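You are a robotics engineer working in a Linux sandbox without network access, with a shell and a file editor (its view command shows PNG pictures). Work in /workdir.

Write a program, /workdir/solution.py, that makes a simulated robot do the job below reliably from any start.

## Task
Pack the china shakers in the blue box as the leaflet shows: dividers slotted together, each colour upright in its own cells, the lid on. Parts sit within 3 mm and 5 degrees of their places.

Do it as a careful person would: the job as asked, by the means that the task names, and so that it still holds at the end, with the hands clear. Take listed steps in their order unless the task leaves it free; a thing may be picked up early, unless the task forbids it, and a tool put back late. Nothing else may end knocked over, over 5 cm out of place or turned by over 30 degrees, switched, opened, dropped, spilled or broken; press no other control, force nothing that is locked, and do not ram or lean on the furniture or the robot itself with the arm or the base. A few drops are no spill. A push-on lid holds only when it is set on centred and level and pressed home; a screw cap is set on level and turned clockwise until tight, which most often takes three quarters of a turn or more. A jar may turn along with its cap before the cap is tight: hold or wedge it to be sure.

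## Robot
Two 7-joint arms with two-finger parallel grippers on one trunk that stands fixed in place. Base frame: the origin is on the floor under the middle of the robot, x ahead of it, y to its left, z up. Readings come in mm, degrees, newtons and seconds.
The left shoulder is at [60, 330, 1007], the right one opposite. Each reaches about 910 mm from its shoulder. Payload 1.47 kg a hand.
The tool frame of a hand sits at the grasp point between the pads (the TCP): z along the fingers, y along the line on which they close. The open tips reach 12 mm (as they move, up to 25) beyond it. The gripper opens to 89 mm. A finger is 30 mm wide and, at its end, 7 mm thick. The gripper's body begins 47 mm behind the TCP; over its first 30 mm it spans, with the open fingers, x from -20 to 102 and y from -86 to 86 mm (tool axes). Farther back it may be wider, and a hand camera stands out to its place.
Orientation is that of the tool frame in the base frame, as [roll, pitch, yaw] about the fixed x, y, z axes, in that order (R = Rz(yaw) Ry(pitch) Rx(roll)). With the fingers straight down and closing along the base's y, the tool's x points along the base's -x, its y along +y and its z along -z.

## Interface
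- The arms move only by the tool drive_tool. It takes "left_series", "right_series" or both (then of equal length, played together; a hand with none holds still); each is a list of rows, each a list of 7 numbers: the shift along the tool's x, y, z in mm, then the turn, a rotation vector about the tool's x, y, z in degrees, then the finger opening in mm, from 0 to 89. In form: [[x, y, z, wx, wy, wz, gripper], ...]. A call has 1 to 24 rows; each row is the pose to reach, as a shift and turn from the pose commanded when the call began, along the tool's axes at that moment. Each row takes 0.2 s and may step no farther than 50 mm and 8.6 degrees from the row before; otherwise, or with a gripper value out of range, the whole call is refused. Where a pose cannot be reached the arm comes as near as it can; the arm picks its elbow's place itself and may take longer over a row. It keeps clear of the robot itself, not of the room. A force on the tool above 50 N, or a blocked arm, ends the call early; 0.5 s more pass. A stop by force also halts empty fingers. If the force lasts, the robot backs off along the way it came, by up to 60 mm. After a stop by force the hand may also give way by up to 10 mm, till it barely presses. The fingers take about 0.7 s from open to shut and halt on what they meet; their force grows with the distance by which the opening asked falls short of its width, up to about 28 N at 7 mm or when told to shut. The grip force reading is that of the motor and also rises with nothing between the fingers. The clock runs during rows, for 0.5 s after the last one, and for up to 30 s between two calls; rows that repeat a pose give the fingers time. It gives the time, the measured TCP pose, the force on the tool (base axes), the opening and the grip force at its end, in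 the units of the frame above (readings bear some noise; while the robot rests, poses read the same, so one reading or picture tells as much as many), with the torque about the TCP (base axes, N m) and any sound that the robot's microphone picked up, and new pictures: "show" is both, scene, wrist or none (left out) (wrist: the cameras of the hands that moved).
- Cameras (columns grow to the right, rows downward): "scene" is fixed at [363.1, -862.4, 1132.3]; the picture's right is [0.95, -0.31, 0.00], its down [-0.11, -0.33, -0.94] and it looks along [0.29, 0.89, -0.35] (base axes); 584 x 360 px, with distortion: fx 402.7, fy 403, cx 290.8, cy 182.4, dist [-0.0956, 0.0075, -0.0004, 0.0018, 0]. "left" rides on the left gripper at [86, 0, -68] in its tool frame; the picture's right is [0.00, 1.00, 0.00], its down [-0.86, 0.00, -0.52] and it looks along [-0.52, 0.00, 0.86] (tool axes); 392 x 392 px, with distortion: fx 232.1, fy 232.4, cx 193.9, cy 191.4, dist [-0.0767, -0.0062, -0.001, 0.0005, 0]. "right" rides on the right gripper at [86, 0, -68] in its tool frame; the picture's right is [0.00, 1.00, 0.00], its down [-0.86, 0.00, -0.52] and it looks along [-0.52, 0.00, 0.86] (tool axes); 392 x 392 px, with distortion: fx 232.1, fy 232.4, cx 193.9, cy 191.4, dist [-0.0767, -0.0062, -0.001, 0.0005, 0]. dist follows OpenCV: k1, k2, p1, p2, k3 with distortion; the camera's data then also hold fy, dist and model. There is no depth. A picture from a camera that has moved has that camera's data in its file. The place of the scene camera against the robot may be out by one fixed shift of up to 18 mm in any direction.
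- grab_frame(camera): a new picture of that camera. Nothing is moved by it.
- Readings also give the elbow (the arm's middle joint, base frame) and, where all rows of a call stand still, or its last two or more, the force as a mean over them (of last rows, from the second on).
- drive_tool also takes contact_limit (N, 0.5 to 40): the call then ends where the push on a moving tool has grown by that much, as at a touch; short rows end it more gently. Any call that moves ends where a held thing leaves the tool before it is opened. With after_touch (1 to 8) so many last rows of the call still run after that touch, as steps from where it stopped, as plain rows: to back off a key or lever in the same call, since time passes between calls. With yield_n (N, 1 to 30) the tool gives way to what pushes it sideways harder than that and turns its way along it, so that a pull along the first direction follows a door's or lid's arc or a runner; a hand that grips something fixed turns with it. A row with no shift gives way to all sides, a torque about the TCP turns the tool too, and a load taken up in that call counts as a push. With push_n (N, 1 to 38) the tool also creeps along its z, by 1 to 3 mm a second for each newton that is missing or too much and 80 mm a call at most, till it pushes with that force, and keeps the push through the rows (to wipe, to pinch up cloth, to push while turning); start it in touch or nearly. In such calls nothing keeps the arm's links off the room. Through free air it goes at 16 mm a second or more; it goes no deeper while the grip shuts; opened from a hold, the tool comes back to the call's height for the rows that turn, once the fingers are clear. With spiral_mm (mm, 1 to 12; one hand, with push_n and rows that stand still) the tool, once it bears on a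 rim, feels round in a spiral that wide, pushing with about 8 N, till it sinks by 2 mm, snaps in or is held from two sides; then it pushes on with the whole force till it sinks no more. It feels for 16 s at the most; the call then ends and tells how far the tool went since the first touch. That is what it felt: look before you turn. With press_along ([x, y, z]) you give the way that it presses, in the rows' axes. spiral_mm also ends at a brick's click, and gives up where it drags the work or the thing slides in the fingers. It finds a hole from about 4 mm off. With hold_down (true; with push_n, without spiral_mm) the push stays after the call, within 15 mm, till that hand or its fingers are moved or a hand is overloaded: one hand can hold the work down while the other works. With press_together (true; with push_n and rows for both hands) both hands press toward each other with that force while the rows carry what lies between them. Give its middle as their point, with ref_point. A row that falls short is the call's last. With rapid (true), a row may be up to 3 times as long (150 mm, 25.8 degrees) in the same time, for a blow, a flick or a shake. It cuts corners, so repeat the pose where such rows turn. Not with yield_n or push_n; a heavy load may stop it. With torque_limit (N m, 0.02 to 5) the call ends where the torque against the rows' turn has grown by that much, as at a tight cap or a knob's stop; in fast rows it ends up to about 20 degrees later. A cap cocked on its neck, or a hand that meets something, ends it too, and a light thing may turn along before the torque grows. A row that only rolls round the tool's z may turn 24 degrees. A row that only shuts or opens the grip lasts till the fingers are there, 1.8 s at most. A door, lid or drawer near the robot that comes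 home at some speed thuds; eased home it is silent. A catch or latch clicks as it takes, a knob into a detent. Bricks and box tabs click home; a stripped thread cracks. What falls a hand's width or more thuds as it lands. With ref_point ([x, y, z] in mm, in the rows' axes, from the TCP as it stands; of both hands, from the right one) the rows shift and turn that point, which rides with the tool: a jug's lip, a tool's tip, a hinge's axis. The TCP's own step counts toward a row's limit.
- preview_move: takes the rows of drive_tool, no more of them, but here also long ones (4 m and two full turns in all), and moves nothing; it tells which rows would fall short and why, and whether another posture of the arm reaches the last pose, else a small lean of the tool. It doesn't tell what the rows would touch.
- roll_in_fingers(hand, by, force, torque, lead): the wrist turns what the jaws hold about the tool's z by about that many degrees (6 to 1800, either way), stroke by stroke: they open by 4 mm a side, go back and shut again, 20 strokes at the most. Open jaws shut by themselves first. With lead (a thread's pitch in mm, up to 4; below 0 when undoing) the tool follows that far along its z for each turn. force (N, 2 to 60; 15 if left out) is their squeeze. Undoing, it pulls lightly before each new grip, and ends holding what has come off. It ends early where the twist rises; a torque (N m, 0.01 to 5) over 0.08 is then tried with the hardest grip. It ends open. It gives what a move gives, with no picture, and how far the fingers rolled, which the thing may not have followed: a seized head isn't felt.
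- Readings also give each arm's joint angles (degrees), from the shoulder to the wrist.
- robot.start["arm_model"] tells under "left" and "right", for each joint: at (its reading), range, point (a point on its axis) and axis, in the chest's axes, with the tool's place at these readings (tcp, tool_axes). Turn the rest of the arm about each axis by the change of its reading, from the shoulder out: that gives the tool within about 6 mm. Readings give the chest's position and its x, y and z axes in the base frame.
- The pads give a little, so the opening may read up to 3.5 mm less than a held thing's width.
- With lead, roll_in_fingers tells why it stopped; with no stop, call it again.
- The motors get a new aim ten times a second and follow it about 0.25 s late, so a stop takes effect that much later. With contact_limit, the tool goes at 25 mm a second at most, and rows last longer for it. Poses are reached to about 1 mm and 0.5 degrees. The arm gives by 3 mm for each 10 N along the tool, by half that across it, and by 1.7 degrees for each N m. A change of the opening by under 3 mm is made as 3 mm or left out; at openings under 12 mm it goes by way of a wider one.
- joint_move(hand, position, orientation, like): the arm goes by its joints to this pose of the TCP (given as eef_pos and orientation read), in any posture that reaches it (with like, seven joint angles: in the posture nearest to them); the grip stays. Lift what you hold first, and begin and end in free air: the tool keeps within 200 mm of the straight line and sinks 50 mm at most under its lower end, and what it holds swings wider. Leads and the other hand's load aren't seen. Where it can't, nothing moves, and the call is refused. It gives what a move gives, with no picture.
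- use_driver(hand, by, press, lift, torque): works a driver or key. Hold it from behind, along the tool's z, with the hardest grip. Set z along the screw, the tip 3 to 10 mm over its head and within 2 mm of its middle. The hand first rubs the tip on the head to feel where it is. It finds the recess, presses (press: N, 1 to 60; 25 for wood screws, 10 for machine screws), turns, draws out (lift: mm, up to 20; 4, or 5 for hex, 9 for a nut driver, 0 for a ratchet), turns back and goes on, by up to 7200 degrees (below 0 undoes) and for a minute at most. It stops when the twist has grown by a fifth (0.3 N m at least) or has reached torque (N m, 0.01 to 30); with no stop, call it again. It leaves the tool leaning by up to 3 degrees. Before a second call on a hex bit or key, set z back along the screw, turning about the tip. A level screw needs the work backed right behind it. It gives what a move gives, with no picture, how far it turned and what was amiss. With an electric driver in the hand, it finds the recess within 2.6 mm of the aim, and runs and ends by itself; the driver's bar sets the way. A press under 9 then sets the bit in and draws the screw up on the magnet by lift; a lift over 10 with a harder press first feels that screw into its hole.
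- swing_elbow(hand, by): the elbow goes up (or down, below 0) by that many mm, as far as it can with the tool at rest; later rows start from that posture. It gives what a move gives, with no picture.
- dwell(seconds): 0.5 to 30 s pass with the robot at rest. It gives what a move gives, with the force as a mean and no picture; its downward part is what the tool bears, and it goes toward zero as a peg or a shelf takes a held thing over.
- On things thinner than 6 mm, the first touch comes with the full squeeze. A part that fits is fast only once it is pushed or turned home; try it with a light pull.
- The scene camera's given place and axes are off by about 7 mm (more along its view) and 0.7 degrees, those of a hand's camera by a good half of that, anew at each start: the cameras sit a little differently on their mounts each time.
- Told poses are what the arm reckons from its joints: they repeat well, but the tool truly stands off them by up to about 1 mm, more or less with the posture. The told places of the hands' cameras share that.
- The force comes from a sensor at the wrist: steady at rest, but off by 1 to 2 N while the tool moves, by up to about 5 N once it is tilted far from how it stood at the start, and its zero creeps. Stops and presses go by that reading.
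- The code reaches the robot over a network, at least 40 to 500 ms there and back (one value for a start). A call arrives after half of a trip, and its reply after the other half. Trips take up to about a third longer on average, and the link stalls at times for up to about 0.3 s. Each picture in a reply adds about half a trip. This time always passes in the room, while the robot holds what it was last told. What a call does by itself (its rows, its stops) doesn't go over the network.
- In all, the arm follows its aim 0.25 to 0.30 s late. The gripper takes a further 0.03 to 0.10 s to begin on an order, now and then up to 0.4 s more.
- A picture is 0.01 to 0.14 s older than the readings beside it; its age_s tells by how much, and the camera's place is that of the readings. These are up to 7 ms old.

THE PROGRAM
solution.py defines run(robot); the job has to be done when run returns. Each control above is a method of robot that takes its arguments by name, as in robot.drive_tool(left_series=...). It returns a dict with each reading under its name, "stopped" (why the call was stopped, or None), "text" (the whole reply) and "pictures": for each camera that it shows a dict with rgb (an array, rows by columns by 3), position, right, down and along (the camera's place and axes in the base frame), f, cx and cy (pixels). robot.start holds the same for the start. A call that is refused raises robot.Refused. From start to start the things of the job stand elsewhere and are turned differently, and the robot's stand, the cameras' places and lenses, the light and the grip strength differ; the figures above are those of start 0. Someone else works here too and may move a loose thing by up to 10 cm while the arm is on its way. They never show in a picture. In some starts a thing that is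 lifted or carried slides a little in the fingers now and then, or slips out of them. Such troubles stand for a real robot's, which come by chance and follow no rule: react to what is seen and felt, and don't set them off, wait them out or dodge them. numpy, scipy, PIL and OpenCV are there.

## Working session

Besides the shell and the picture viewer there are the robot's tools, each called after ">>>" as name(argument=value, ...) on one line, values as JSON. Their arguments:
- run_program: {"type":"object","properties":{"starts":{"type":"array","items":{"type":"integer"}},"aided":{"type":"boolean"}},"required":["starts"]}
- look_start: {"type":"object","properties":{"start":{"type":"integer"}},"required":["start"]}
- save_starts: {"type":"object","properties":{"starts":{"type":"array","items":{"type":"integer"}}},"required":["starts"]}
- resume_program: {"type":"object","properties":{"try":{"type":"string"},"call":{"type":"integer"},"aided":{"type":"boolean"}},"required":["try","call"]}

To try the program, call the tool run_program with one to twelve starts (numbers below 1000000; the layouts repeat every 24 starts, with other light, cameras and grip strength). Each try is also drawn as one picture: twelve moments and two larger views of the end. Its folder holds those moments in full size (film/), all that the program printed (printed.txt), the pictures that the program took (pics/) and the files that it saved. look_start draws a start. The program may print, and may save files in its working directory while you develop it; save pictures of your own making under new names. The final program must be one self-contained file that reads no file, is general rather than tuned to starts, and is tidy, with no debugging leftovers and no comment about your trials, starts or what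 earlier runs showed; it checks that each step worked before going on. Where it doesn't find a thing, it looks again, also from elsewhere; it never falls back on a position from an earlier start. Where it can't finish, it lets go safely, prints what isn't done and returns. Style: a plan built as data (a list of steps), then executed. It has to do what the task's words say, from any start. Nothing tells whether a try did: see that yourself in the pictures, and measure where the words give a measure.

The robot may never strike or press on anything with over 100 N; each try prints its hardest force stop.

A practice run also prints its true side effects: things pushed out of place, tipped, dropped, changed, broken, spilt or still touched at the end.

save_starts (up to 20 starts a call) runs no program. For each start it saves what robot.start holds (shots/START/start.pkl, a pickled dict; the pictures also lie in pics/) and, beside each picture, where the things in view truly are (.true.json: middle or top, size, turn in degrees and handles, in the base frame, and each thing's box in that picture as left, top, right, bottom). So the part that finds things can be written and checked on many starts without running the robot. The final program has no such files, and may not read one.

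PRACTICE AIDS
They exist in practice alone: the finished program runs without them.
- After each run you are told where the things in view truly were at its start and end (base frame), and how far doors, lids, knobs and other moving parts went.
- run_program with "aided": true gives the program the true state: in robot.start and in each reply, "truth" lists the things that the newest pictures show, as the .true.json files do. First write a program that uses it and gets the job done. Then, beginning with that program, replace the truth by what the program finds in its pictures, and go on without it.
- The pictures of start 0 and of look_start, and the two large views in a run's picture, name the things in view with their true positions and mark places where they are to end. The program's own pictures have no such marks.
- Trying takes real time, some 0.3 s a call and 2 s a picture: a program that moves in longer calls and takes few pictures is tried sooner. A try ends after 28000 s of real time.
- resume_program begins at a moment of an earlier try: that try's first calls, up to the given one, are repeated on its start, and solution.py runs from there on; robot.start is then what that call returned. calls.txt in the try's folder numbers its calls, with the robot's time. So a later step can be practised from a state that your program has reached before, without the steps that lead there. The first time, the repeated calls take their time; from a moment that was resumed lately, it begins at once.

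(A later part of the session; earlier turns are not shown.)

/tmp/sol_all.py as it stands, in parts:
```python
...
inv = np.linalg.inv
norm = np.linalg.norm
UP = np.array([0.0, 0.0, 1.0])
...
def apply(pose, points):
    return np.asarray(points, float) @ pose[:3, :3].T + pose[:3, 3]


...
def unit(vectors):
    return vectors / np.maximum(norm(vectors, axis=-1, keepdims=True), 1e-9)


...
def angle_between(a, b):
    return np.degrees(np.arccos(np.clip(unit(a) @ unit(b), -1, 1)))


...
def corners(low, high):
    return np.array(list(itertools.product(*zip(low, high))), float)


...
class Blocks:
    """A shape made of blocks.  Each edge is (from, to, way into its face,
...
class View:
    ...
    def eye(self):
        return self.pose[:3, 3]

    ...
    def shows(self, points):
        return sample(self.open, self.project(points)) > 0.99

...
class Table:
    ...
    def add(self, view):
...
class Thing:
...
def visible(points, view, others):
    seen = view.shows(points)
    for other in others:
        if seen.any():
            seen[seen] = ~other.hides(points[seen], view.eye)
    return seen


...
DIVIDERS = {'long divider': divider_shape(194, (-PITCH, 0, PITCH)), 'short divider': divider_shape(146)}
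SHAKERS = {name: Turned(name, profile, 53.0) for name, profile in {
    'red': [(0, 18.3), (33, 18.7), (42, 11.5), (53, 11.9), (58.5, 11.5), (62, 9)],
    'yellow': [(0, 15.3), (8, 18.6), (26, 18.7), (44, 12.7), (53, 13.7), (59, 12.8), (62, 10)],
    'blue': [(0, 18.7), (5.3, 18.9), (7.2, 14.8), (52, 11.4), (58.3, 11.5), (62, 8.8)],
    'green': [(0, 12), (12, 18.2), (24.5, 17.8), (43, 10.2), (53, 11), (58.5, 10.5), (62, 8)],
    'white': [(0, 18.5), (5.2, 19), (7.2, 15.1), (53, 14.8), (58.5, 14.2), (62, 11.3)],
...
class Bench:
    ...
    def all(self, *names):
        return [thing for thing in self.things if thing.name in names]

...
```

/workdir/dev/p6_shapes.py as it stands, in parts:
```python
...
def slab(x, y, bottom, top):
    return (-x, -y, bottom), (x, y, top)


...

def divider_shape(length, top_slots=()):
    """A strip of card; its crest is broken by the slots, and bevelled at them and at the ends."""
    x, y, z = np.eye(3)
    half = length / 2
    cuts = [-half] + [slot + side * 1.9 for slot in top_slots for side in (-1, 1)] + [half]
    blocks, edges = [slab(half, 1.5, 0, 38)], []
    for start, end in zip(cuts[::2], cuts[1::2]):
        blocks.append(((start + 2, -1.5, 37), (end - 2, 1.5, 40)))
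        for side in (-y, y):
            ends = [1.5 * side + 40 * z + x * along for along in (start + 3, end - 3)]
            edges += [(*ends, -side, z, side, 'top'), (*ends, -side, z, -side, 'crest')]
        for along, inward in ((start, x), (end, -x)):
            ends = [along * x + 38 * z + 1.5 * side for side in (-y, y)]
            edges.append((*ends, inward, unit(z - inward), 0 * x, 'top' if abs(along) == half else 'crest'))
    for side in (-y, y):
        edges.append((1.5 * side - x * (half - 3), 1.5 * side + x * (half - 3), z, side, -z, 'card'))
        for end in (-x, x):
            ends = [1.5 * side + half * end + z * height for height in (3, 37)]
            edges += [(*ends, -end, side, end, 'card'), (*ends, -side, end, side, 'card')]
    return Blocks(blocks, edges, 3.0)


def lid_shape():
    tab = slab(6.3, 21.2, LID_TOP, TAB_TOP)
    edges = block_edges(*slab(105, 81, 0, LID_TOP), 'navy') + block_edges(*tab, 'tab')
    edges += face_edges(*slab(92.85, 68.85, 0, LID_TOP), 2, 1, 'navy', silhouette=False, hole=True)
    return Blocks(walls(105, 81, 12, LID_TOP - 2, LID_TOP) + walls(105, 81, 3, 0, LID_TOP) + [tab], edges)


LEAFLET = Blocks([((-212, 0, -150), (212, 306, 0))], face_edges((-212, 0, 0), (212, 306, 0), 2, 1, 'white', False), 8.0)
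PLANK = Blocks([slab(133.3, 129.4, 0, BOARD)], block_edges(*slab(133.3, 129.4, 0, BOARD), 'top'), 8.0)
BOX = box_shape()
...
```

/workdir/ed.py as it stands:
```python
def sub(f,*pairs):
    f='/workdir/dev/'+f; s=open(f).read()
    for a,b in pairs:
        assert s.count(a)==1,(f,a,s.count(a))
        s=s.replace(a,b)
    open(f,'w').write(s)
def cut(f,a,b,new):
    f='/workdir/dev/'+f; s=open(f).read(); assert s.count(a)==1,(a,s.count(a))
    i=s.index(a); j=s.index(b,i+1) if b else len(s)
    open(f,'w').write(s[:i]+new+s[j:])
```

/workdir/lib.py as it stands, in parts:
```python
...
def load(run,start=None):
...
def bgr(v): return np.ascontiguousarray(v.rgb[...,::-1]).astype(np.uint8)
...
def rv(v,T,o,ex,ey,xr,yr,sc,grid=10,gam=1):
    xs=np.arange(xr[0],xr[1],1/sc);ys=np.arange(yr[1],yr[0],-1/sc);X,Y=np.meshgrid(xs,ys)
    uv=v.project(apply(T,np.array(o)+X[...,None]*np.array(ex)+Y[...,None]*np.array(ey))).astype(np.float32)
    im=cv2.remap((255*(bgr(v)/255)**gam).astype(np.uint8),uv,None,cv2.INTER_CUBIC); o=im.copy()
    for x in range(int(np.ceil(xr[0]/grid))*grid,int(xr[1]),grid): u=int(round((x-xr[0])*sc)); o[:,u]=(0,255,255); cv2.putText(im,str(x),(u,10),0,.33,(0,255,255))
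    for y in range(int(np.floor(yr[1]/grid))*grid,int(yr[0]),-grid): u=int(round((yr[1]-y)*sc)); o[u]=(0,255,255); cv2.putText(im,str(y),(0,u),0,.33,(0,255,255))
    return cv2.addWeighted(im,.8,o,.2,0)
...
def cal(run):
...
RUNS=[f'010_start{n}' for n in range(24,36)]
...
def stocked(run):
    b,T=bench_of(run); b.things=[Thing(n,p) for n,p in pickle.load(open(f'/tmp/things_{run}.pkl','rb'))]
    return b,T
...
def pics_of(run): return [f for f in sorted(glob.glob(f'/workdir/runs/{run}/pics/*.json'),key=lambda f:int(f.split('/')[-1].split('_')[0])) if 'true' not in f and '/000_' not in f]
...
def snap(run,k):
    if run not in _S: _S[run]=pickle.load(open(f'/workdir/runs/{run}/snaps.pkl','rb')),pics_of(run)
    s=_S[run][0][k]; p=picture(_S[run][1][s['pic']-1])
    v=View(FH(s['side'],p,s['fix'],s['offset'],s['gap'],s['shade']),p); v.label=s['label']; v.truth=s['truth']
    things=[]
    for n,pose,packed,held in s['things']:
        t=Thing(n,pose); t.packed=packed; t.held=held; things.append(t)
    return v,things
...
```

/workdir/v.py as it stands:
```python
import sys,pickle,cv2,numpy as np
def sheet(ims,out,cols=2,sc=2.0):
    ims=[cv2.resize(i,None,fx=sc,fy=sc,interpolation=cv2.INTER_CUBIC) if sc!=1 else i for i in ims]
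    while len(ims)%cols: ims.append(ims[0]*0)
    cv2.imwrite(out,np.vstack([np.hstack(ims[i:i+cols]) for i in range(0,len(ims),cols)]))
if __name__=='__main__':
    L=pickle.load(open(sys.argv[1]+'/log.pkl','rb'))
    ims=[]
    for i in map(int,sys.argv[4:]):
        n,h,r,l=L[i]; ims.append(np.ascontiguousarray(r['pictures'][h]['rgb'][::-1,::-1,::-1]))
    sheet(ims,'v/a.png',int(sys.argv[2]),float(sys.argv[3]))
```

View /workdir/v/a.png

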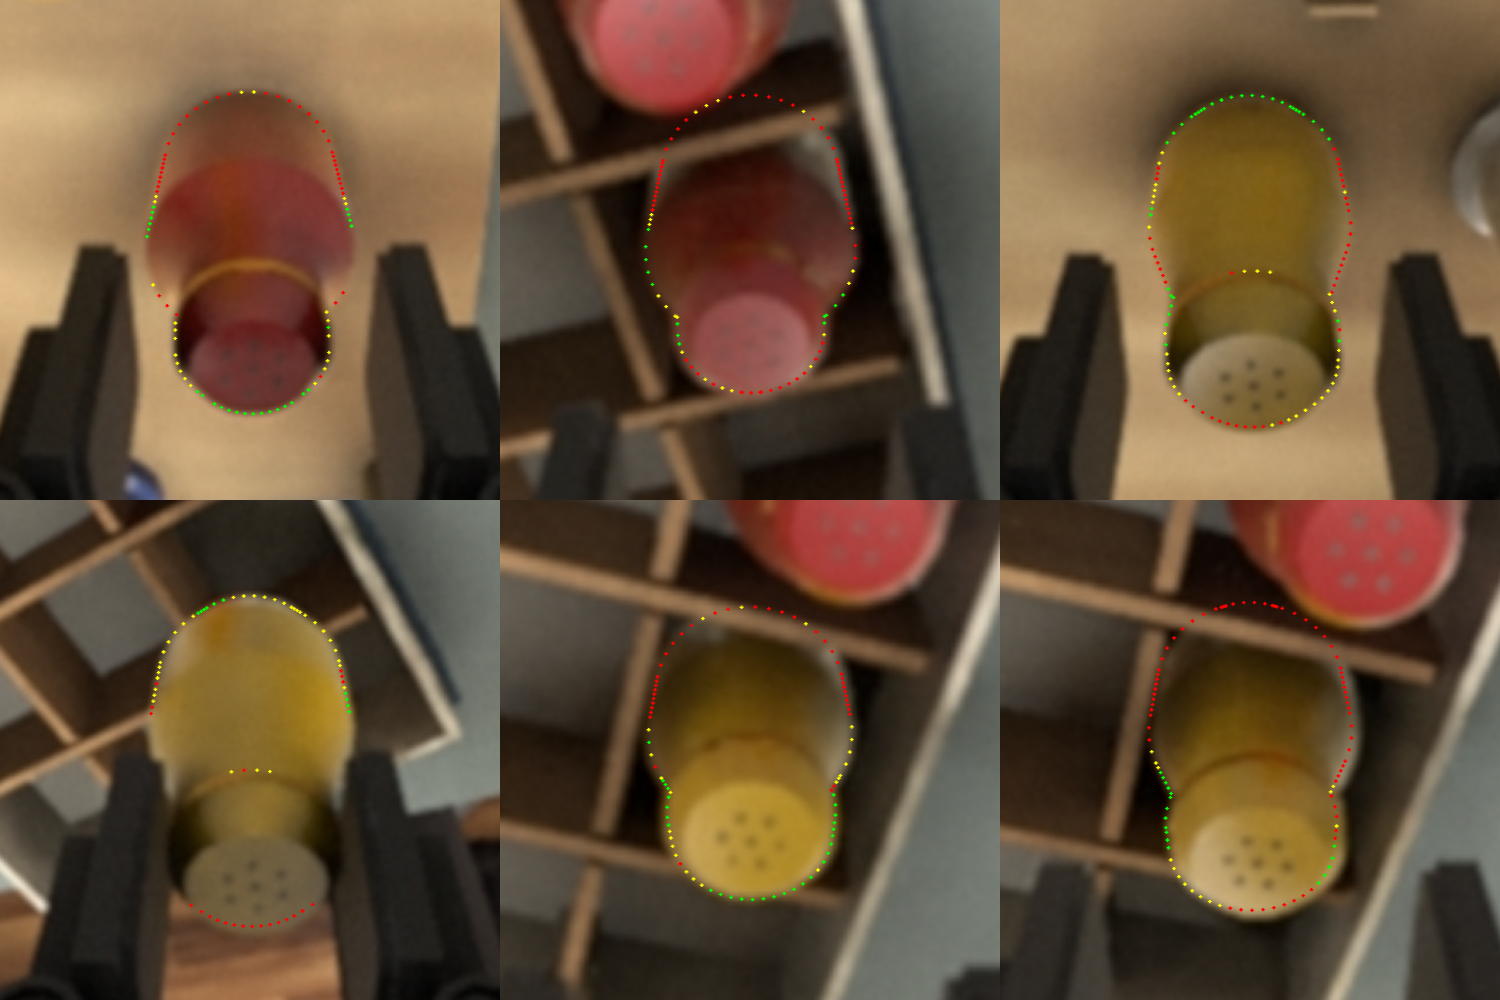

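```bash
cd /workdir && export OMP_NUM_THREADS=1 OPENBLAS_NUM_THREADS=1; ls /tmp/cal_* /tmp/things_* | wc -l; cat > t.py <<'EOF'
from lib import *
import collections
best=collections.defaultdict(list)
for run in RUNS:
    H,V,L,T,box=cal(run); things=[Thing(n,p) for n,p in pickle.load(open(f'/tmp/things_{run}.pkl','rb'))]
    if run==RUNS[0]: print(collections.Counter(v.name for v in V.values()))
    for v in V.values():
        if v.name=='lift': break
        for t in things:
            if t.name in SHAKERS and t.tilt<5:
                c=apply(t.pose,(0,0,62)); d=norm(c-v.eye)
                if v.shows(c+corners((-12,-12,0),(12,12,0))).all() and d<260 and angle_between(v.eye-c,UP)<50: best[t.name].append((d,v,t))
ims=[]
for n in SHAKERS:
    L=sorted(best[n],key=lambda x:x[0]); print(n,len(L),[round(x[0]) for x in L[:12]])
    for d,v,t in [L[i] for i in np.linspace(0,len(L)-1,8).astype(int)]:
        a=rv(v,t.pose,(0,0,62),(1,0,0),(0,1,0),(-16,16),(-16,16),6,100); cv2.putText(a,f'{d:.0f}',(2,185),0,.5,(0,255,255)); ims.append(a)
sheet(ims,'v/a.png',8,1)
EOF
python3 t.py
```

```text
24
Counter({'survey': 12, 'box': 6, 'start': 2})
red 1 [252]
yellow 0 []Traceback (most recent call last):
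  File "/workdir/t.py", line 16, in <module>
    for d,v,t in [L[i] for i in np.linspace(0,len(L)-1,8).astype(int)]:
                  ~^^^
IndexError: list index out of range
```

View /workdir/v/a.png

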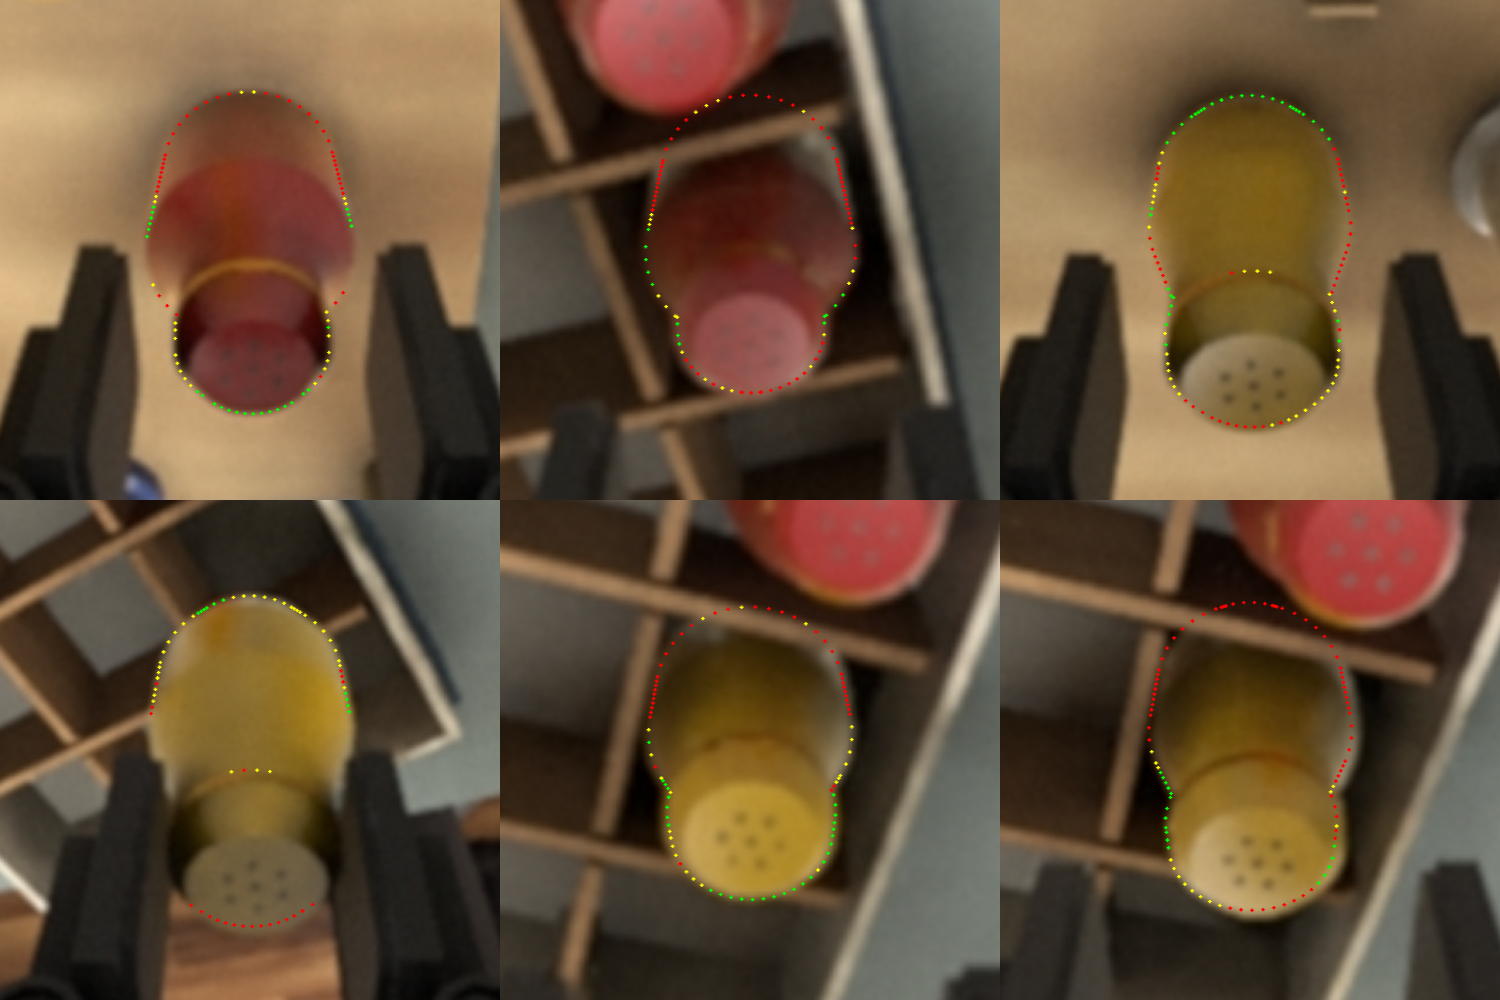

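```bash
cd /workdir && export OMP_NUM_THREADS=1 OPENBLAS_NUM_THREADS=1; grep -h "^#" runs/012_start49/dbg.txt | grep "short" | cut -c1-150 | head -24;  grep -h "^#" runs/012_start52/dbg.txt | grep "short" | cut -c1-150 | head; cat > t.py <<'EOF'
from lib import *
P=pics_of('013_start53')
print([ (i,f.split('/')[-1][:-5],int(json.load(open(f))['position'][2])) for i,f in enumerate(P) if 'left' in f and json.load(open(f))['position'][2]<1000][:24])
EOF
python3 t.py; grep calib runs/013_start5[235]/dbg.txt; grep -A14 -m1 "clasp left short" runs/013_start53/dbg.txt | cut -c1-170
```

```text
#22 sight short divider [-0. 0.4 0.] 0.3 0.81 104 true[1. -0.6 -1.7] t0 y0.4
#23 sight short divider [-0.2 -0.1 -0.] 0.1 0.71 105 true[1.2 -0.5 -1.7] t0 y0.5
#24 sight short divider [0.2 -0.4 0.] 0.2 0.8 116 true[1. -0.1 -1.7] t0 y0.4
#25 grip short divider [-0.7 0.3 0.3] [0.2 -0. -0.] 0.9 37 true[1.6 -0.9 -1.4] t0 y-0.3
#26 grip short divider [0.5 0.1 0.3] [0.2 -0. -0.1] 0.95 37 true[1.6 -0.2 -1.4] t0 y-0.0
#28 grip short divider [0.1 -0. -0.1] [0. -0. 0.] 0.96 37 true[2.1 0.1 -1.6] t0 y-0.0
#30 grip short divider [0. -0. -0.1] [-0. 0. 0.] 0.95 37 true[1.8 0.3 -1.3] t1 y-0.5
#32 sight short divider [-0.9 -0.8 -0.] 0.1 0.75 95 true[1.4 -0. -2.7] t0 y0.4
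#33 sight short divider [0.6 -0.1 -0.] 0.1 0.75 116 true[0.8 0. -2.6] t0 y0.5
#34 sight short divider [0.3 -0.1 -0.] 0.0 0.72 105 true[0.5 0.1 -2.6] t0 y0.5
#35 grip short divider [-0.9 0.3 0.1] [0.4 -0. 0.] 0.79 37 true[1.6 -0.6 -2.7] t0 y0.5
#36 grip short divider [0.7 0. 0.1] [0.1 -0. -0.1] 0.85 37 true[1.6 -0.1 -2.7] t0 y0.2
#38 grip short divider [0.1 0. -0.1] [0.2 -0. -0.] 0.75 37 true[1. 0.4 -2.9] t0 y0.1
#40 grip short divider [0.1 0. -0.] [0. -0. -0.] 0.8 37 true[1.8 -0.2 -2.3] t0 y0.1
#42 grip short divider [-0.2 0. 0.2] [0.1 -0. 0.] 0.86 37 true[1.9 0.1 -2.3] t1 y0.1
#44 grip short divider [0. -0.1 0.1] [-0. -0. 0.] 0.81 37 true[1.1 0.1 -2.3] t1 y0.2
#46 grip short divider [-0.1 0.1 0.3] [0.1 -0. -0.] 0.92 37 true[1.3 -0.3 -2.3] t1 y0.1
#48 grip short divider [0. 0. 0.2] [0.1 -0. 0.] 0.75 37 true[2. -0.2 -1.1] t0 y-0.4
#50 grip short divider [-0.1 -0.1 0.] [-0.1 0. 0.] 0.73 37 true[2.1 -0.8 -1.2] t1 y0.2
#52 grip short divider [-0.1 0.1 0.1] [0.1 -0. -0.] 0.82 37 true[1.7 -0.5 -1.7] t1 y0.1
#54 grip short divider [-0. 0. 0.3] [-0.1 0. 0.] 0.9 39 true[2. -0.1 -0.8] t1 y0.1
#56 grip short divider [0.1 -0. 0.] [-0.1 0. -0.] 0.95 39 true[1.3 -0.5 -1.6] t1 y0.1
#58 grip short divider [-0. 0. 0.1] [0. -0. -0.] 0.9 39 true[1.9 0.2 -1.3] t1 y0.1
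#60 grip short divider [0.1 -0.2 -0.4] [-0.3 0. 0.1] 0.95 38 true[1.8 0.2 -1.8] t1 y0.1
#30 sight short divider [-0.9 2.3 0.] 0.1 0.75 94 true[-0.6 -3.1 2.5] t0 y0.1
#31 sight short divider [-0. 1.5 0.] 0.0 0.68 94 true[-0.5 -4.6 2.4] t0 y0.1
#32 sight short divider [-0.1 -3.3 0.] 0.0 0.68 103 true[-0.4 -1.3 2.4] t0 y0.1
#33 grip short divider [-0.3 -0.1 0.4] [-0.1 -0. 0.] 0.79 37 true[-1.1 -0.2 3.1] t0 y0.0
#34 grip short divider [0.5 0.3 -1.1] [0.3 0. -0.] 0.9 37 true[-0.9 -0.2 1.7] t0 y0.4
#36 grip short divider [0.2 0.1 -1.2] [0.2 0. -0.1] 0.92 37 true[-0.4 0.4 0.8] t1 y-0.1
#38 grip short divider [0.2 0. -1.1] [-0.1 0. 0.] 0.92 37 true[-0.9 0.5 -0.] t1 y0.4
[(16, '055_left', 923), (17, '057_left', 891), (18, '059_left', 862), (34, '119_left', 919), (35, '121_left', 887), (36, '123_left', 857), (37, '129_left', 943), (38, '131_left', 943), (39, '133_left', 904), (40, '135_left', 904), (41, '141_left', 941), (42, '143_left', 904), (43, '149_left', 941), (44, '151_left', 904), (45, '157_left', 943), (46, '159_left', 905), (47, '165_left', 943), (48, '167_left', 906), (49, '172_left', 943), (50, '175_left', 906), (60, '202_left', 945), (61, '204_left', 907), (62, '209_left', 945), (63, '211_left', 907)]
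runs/013_start52/dbg.txt:calib [9.9 10. 9.5 8.3 9.9 9.9] [0.4 -0.7 0.6 2.2 1.8 1.2 -0.4 0.3 0.3] [-0.4 0.7 -1.3 0.7 1.2 6.6 0.2 -0.1 -0.3]
runs/013_start53/dbg.txt:calib [9.5 8.8 9.4 9. 9.8 8.2] [0.2 0.2 1.4 0.6 1.8 1.1 0.2 0. 0.1] [-0.2 -0.2 2.8 -3.5 -0.6 4. -0.4 0.3 -0.2]
runs/013_start55/dbg.txt:calib [9.3 10. 10. 9.3 9. 8.8] [-0.2 -0.2 1.8 1.8 -1.3 -10.1 -0.2 0.4 0.] [0.2 0.3 2.3 1.3 1.6 6. -0.1 0.4 0.2]
clasp left short divider [561.1 377. 766.] 0 lean [0. -0.] spin 87 cost 13.1
elbow -130 -20 [41. -35. -40. 127. -22. 83. 22.] [-2. -25. -8. 128. -4. 78. 4.] [3. 111.9 25.] [0.7 0.1]
#23 sight short divider [-0.8 2.1 0.] 0.9 0.66 94 true[-0.3 -3.2 2.] t0 y0.5
#24 sight short divider [-0.1 1.1 0.] 0.1 0.65 94 true[-0.2 -4.2 2.] t0 y0.4
#25 sight short divider [-0. 1.2 0.] 0.0 0.59 104 true[-0.2 -5.5 2.] t0 y0.4
shut 2.9 3 [-0.2 0.2 0.1] [0. 0.1 0.1] F [-0.1 0.1 0.1] J [5. 22. -11. 121. 7. 38. 81.]
lifted 2.9 [-0.3 0.2 -0.1]
#26 grip short divider [0.3 -0. -0.] [0. -0. -0.] 0.46 50 true[0.4 -6.6 1.6] t0 y-0.2
insert short divider (0, 0) lean [-0.2 0.1] spin 86 slack 121
#27 grip short divider [0. 0.1 -0.5] [0.1 0. -0.] 0.49 50 true[-2.4 -5.5 1.2] t0 y-0.6
#28 measure_box [0.9 0.5 0.1 0.1] 0.97 217 true[-0.6 -1.8 -0.2] t0 y0.4
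#29 grip short divider [0. 0. -0.3] [0. 0. -0.] 0.51 50 true[-3. -5.9 1.4] t0 y0.4
#30 measure_box [0.1 -0.2 0.2 -0.] 0.95 179 true[-0.7 -1.7 -0.4] t0 y0.4
miss [0.7 -0.3 0.1] [0.2 -0.2 0.]
#31 grip short divider [0. 0. -0.3] [0. 0. -0.] 0.51 50 true[-3.3 -5.9 1.] t1 y0.3
```

```bash
cd /workdir && export OMP_NUM_THREADS=1 OPENBLAS_NUM_THREADS=1; cat > t.py <<'EOF'
from lib import *
ims=[]
def strip(im):
    a=im[0:392,196-28:196+28]; return cv2.resize((255*(a/255)**.8).astype(np.uint8),None,fx=2.6,fy=2.6,interpolation=cv2.INTER_CUBIC)
P=pics_of('013_start53')
for i in (34,35,36,37,39,42): ims.append(strip(cv2.imread(P[i].replace('.json','.png'))))
for k in (24,25,28): ims.append(strip(bgr(snap('012_start49',k)[0])))
for k in (32,33,36): ims.append(strip(bgr(snap('012_start52',k)[0])))
sheet(ims,'v/b.png',12,1)
EOF
python3 t.py
```

```text
(no output)
```

View /workdir/v/b.png

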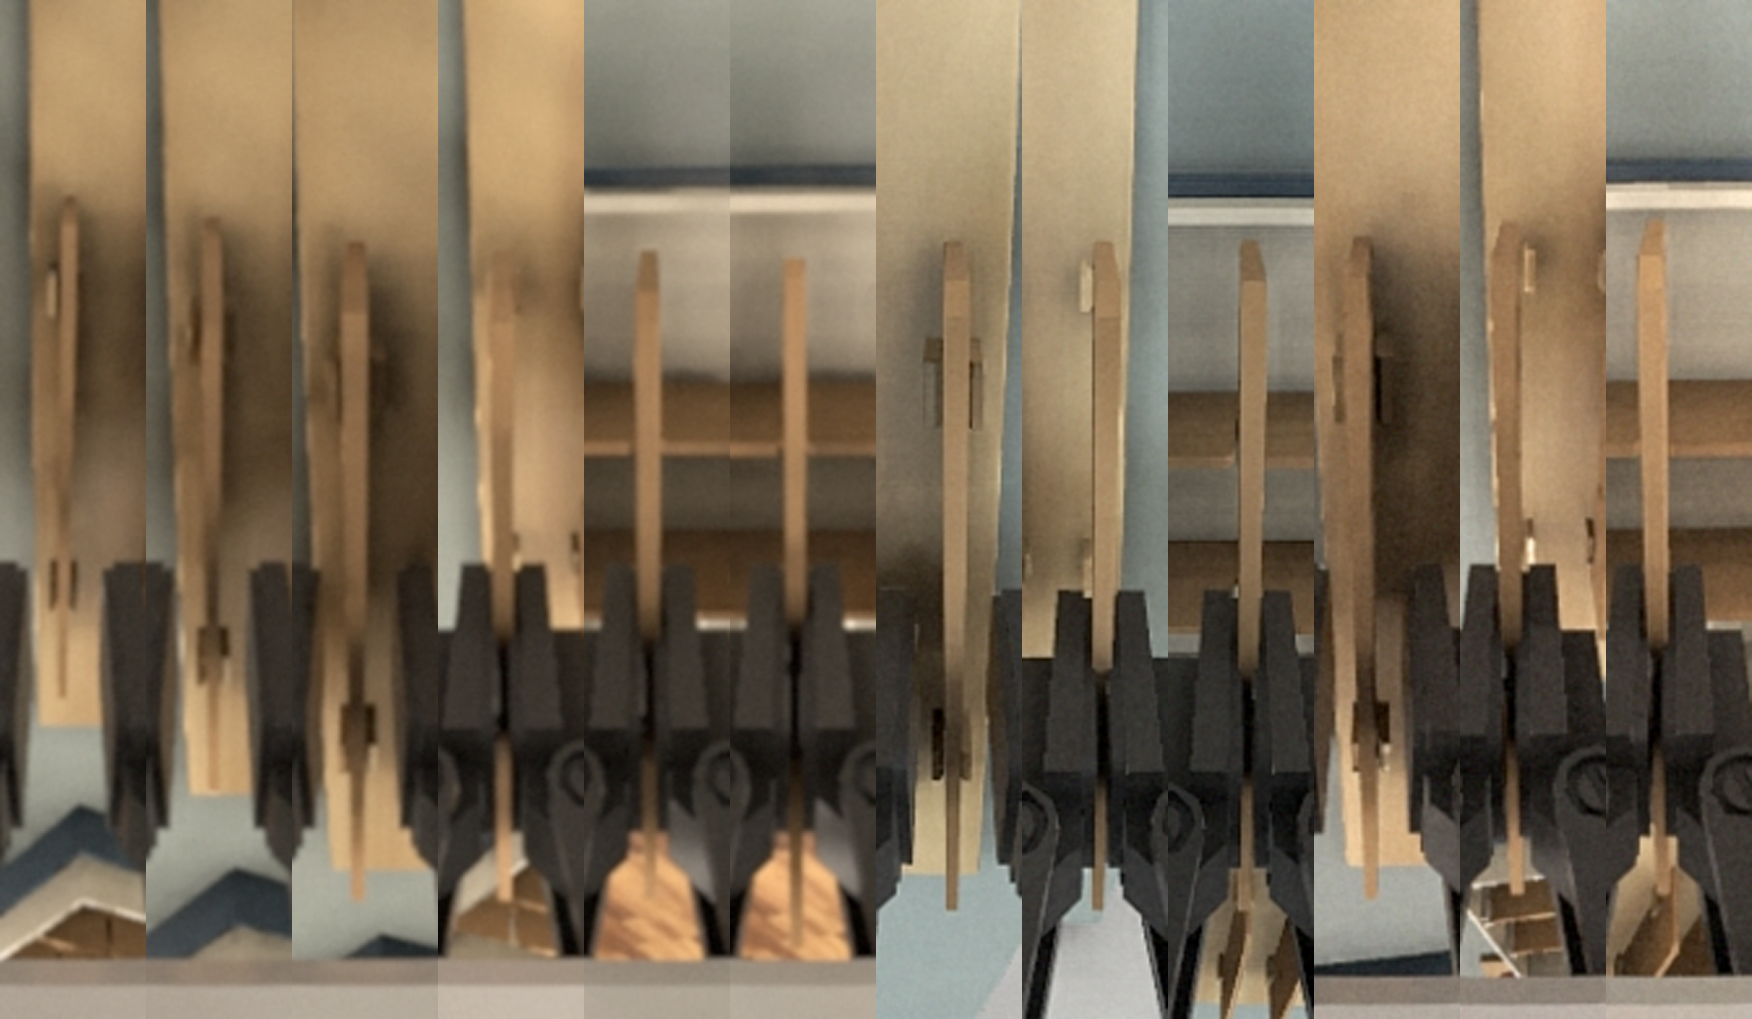

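```bash
cd /workdir && export OMP_NUM_THREADS=1 OPENBLAS_NUM_THREADS=1; cat > t.py <<'EOF'
from lib import *
c=[]
for run in ('012_start49','012_start52','012_start48'):
    S=pickle.load(open(f'runs/{run}/snaps.pkl','rb')); seen=set()
    for k in range(len(S)):
        if S[k]['pic'] in seen: continue
        seen.add(S[k]['pic']); v,th=snap(run,k)
        for t in th:
            if t.name in DIVIDERS and not t.held and not t.packed:
                h=t.shape.high[0,0]; e=apply(inv(t.pose),v.eye)
                for sx in (-1,1):
                    P=apply(t.pose,corners((sx*h-8,0,0),(sx*h+8,0,44))); d=norm(e-(sx*h,0,30))
                    if visible(P,v,[o for o in th if o is not t and o.name!='board']).all(): c.append((abs(e[1])/d/d,run,k,t,sx,np.sign(e[1]),d))
c.sort(key=lambda x:-x[0]); ims=[]
for n in DIVIDERS:
  for q,run,k,t,sx,sy,d in [x for x in c if x[3].name==n][:8]:
    v,_=snap(run,k); h=t.shape.high[0,0]; a=rv(v,t.pose,(sx*h,1.5*sy,0),(sx,0,0),(0,0,1),(-14,8),(-6,46),9,4,.7); ims.append(a); print(n,run,k,round(d),round(q*d,2))
sheet(ims,'v/b.png',8,1)
EOF
python3 t.py
```

```text
long divider 012_start52 2 100 0.33
long divider 012_start48 5 101 0.32
long divider 012_start49 2 110 0.31
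long divider 012_start52 1 126 0.26
long divider 012_start48 4 130 0.26
long divider 012_start49 1 136 0.25
long divider 012_start48 3 162 0.22
long divider 012_start52 0 157 0.21
short divider 012_start48 25 85 0.37
short divider 012_start48 24 122 0.5
short divider 012_start49 24 84 0.34
short divider 012_start49 23 122 0.48
short divider 012_start49 34 85 0.33
short divider 012_start52 31 124 0.48
short divider 012_start52 32 87 0.33
short divider 012_start48 23 151 0.4
```

View /workdir/v/b.png

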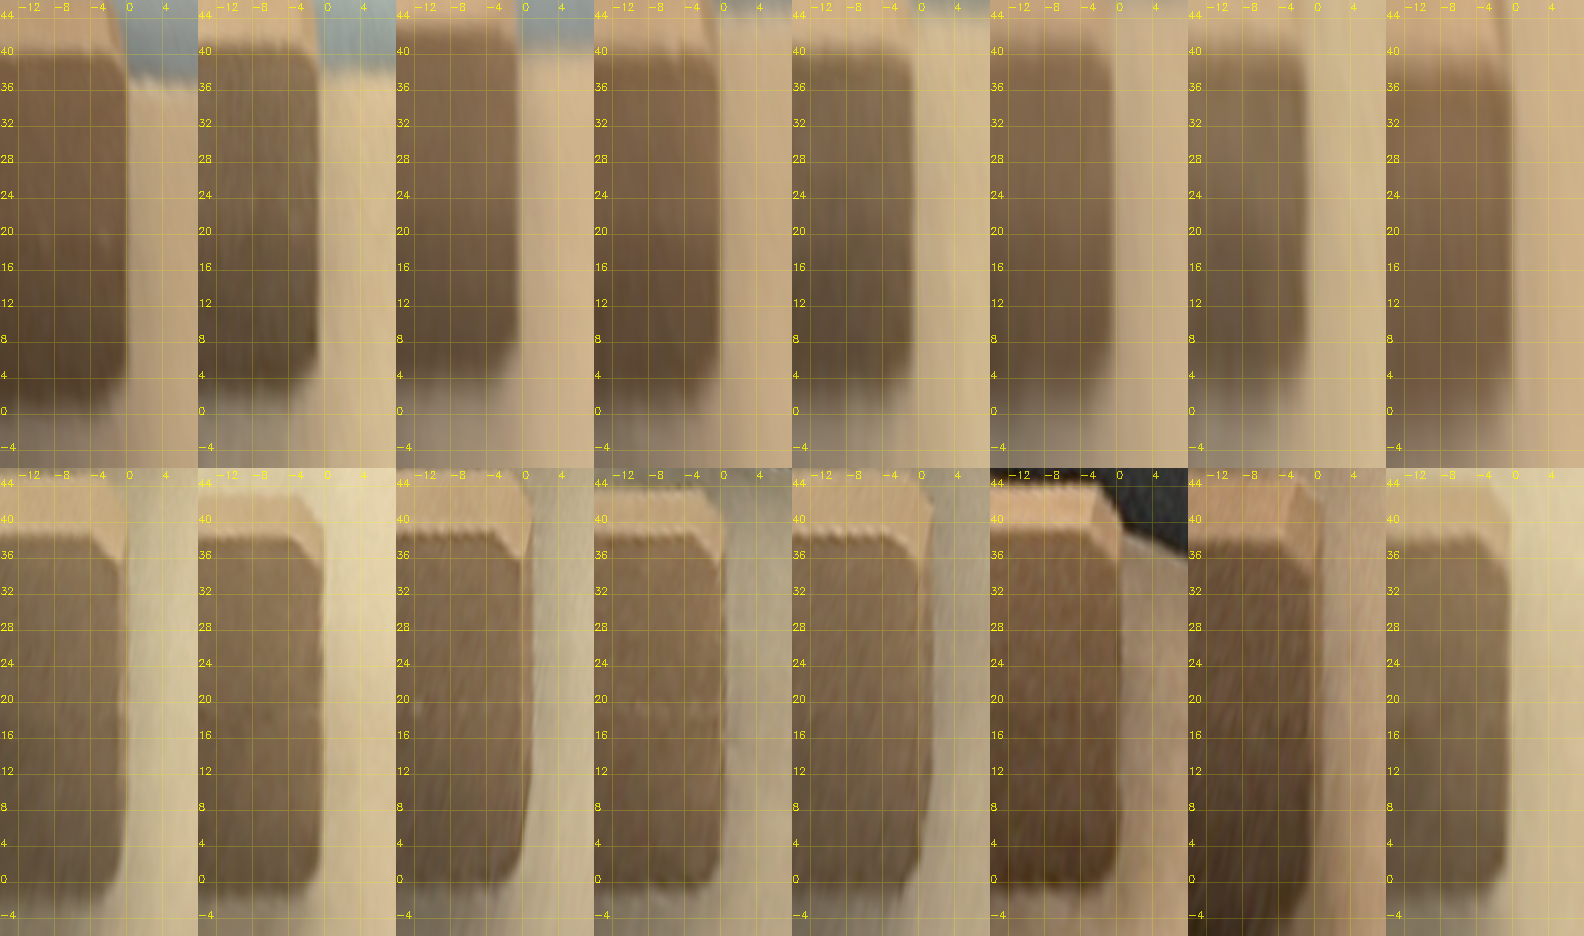

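```bash
cd /workdir && export OMP_NUM_THREADS=1 OPENBLAS_NUM_THREADS=1; cat > t2.py <<'EOF'
from ed import *
cut('p6_shapes.py','def divider_shape','def lid_shape','''def divider_shape(length, top_slots=()):
    """A strip of card; its crest is broken by the slots, and bevelled at them and at the ends."""
    x, y, z = np.eye(3)
    half = length / 2
    cuts = [(-half, 3)] + [(slot + side * 1.9, 2) for slot in top_slots for side in (-1, 1)] + [(half, 3)]
    blocks, edges = [slab(half, 1.5, 3, 37), slab(half - 3, 1.5, 0, 37)], []

    def across(point):
        return point - 1.5 * y, point + 1.5 * y

    for (start, first), (end, last) in zip(cuts[::2], cuts[1::2]):
        blocks.append(((start + first, -1.5, 36), (end - last, 1.5, 40)))
        for side in (-y, y):
            ends = [1.5 * side + 40 * z + x * along for along in (start + 3, end - 3)]
            edges += [(*ends, -side, z, side, 'top'), (*ends, -side, z, -side, 'crest')]
        for along, bevel, out in ((start, first, -x), (end, last, x)):
            corner, slope, kind = along * x + 40 * z, unit(z + out), 'top' if abs(along) == half else 'crest'
            edges += [(*across(corner - bevel * out), -out, z, slope, kind),
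                      (*across(corner - bevel * z), z - out, slope, out, kind),
                      (*across(corner - bevel * z), z - out, out, 0 * x, 'crest')]
    for out in (-x, x):
        edges.append((*across(half * out + 3 * z), z - out, out + 0.1 * z, 0 * x, 'top'))
    for side in (-y, y):
        edges.append((1.5 * side - x * (half - 3), 1.5 * side + x * (half - 3), z, side, -z, 'card'))
        for end in (-x, x):
            ends = [1.5 * side + half * end + z * height for height in (3, 37)]
            edges += [(*ends, -end, side, end, 'card'), (*ends, -side, end, side, 'card')]
    return Blocks(blocks, edges, 3.0)


''')
EOF
python3 t2.py; cat > t.py <<'EOF'
from lib import *
ims=[]
for run,k in (('012_start49',3),('012_start49',5),('012_start49',28),('012_start52',36),('012_start52',5)):
    v,th=snap(run,k); print(v.label,v.gap); a=bgr(v); e=cv2.morphologyEx(v.open,cv2.MORPH_GRADIENT,np.ones((2,2)))>0; a[e]=(255,0,255)
    ims.append(cv2.resize(a[200:,196-50:196+50],None,fx=3.2,fy=3.2,interpolation=cv2.INTER_NEAREST))
sheet(ims,'v/b.png',5,1)
EOF
python3 t.py
```

```text
grip long divider 2.7
measure_box [ 0.3 -0.9  0.3 -0.1] 2.7
grip short divider 2.7
grip short divider 2.7
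measure_box [0.1 0.  0.7 0. ] 2.7
```

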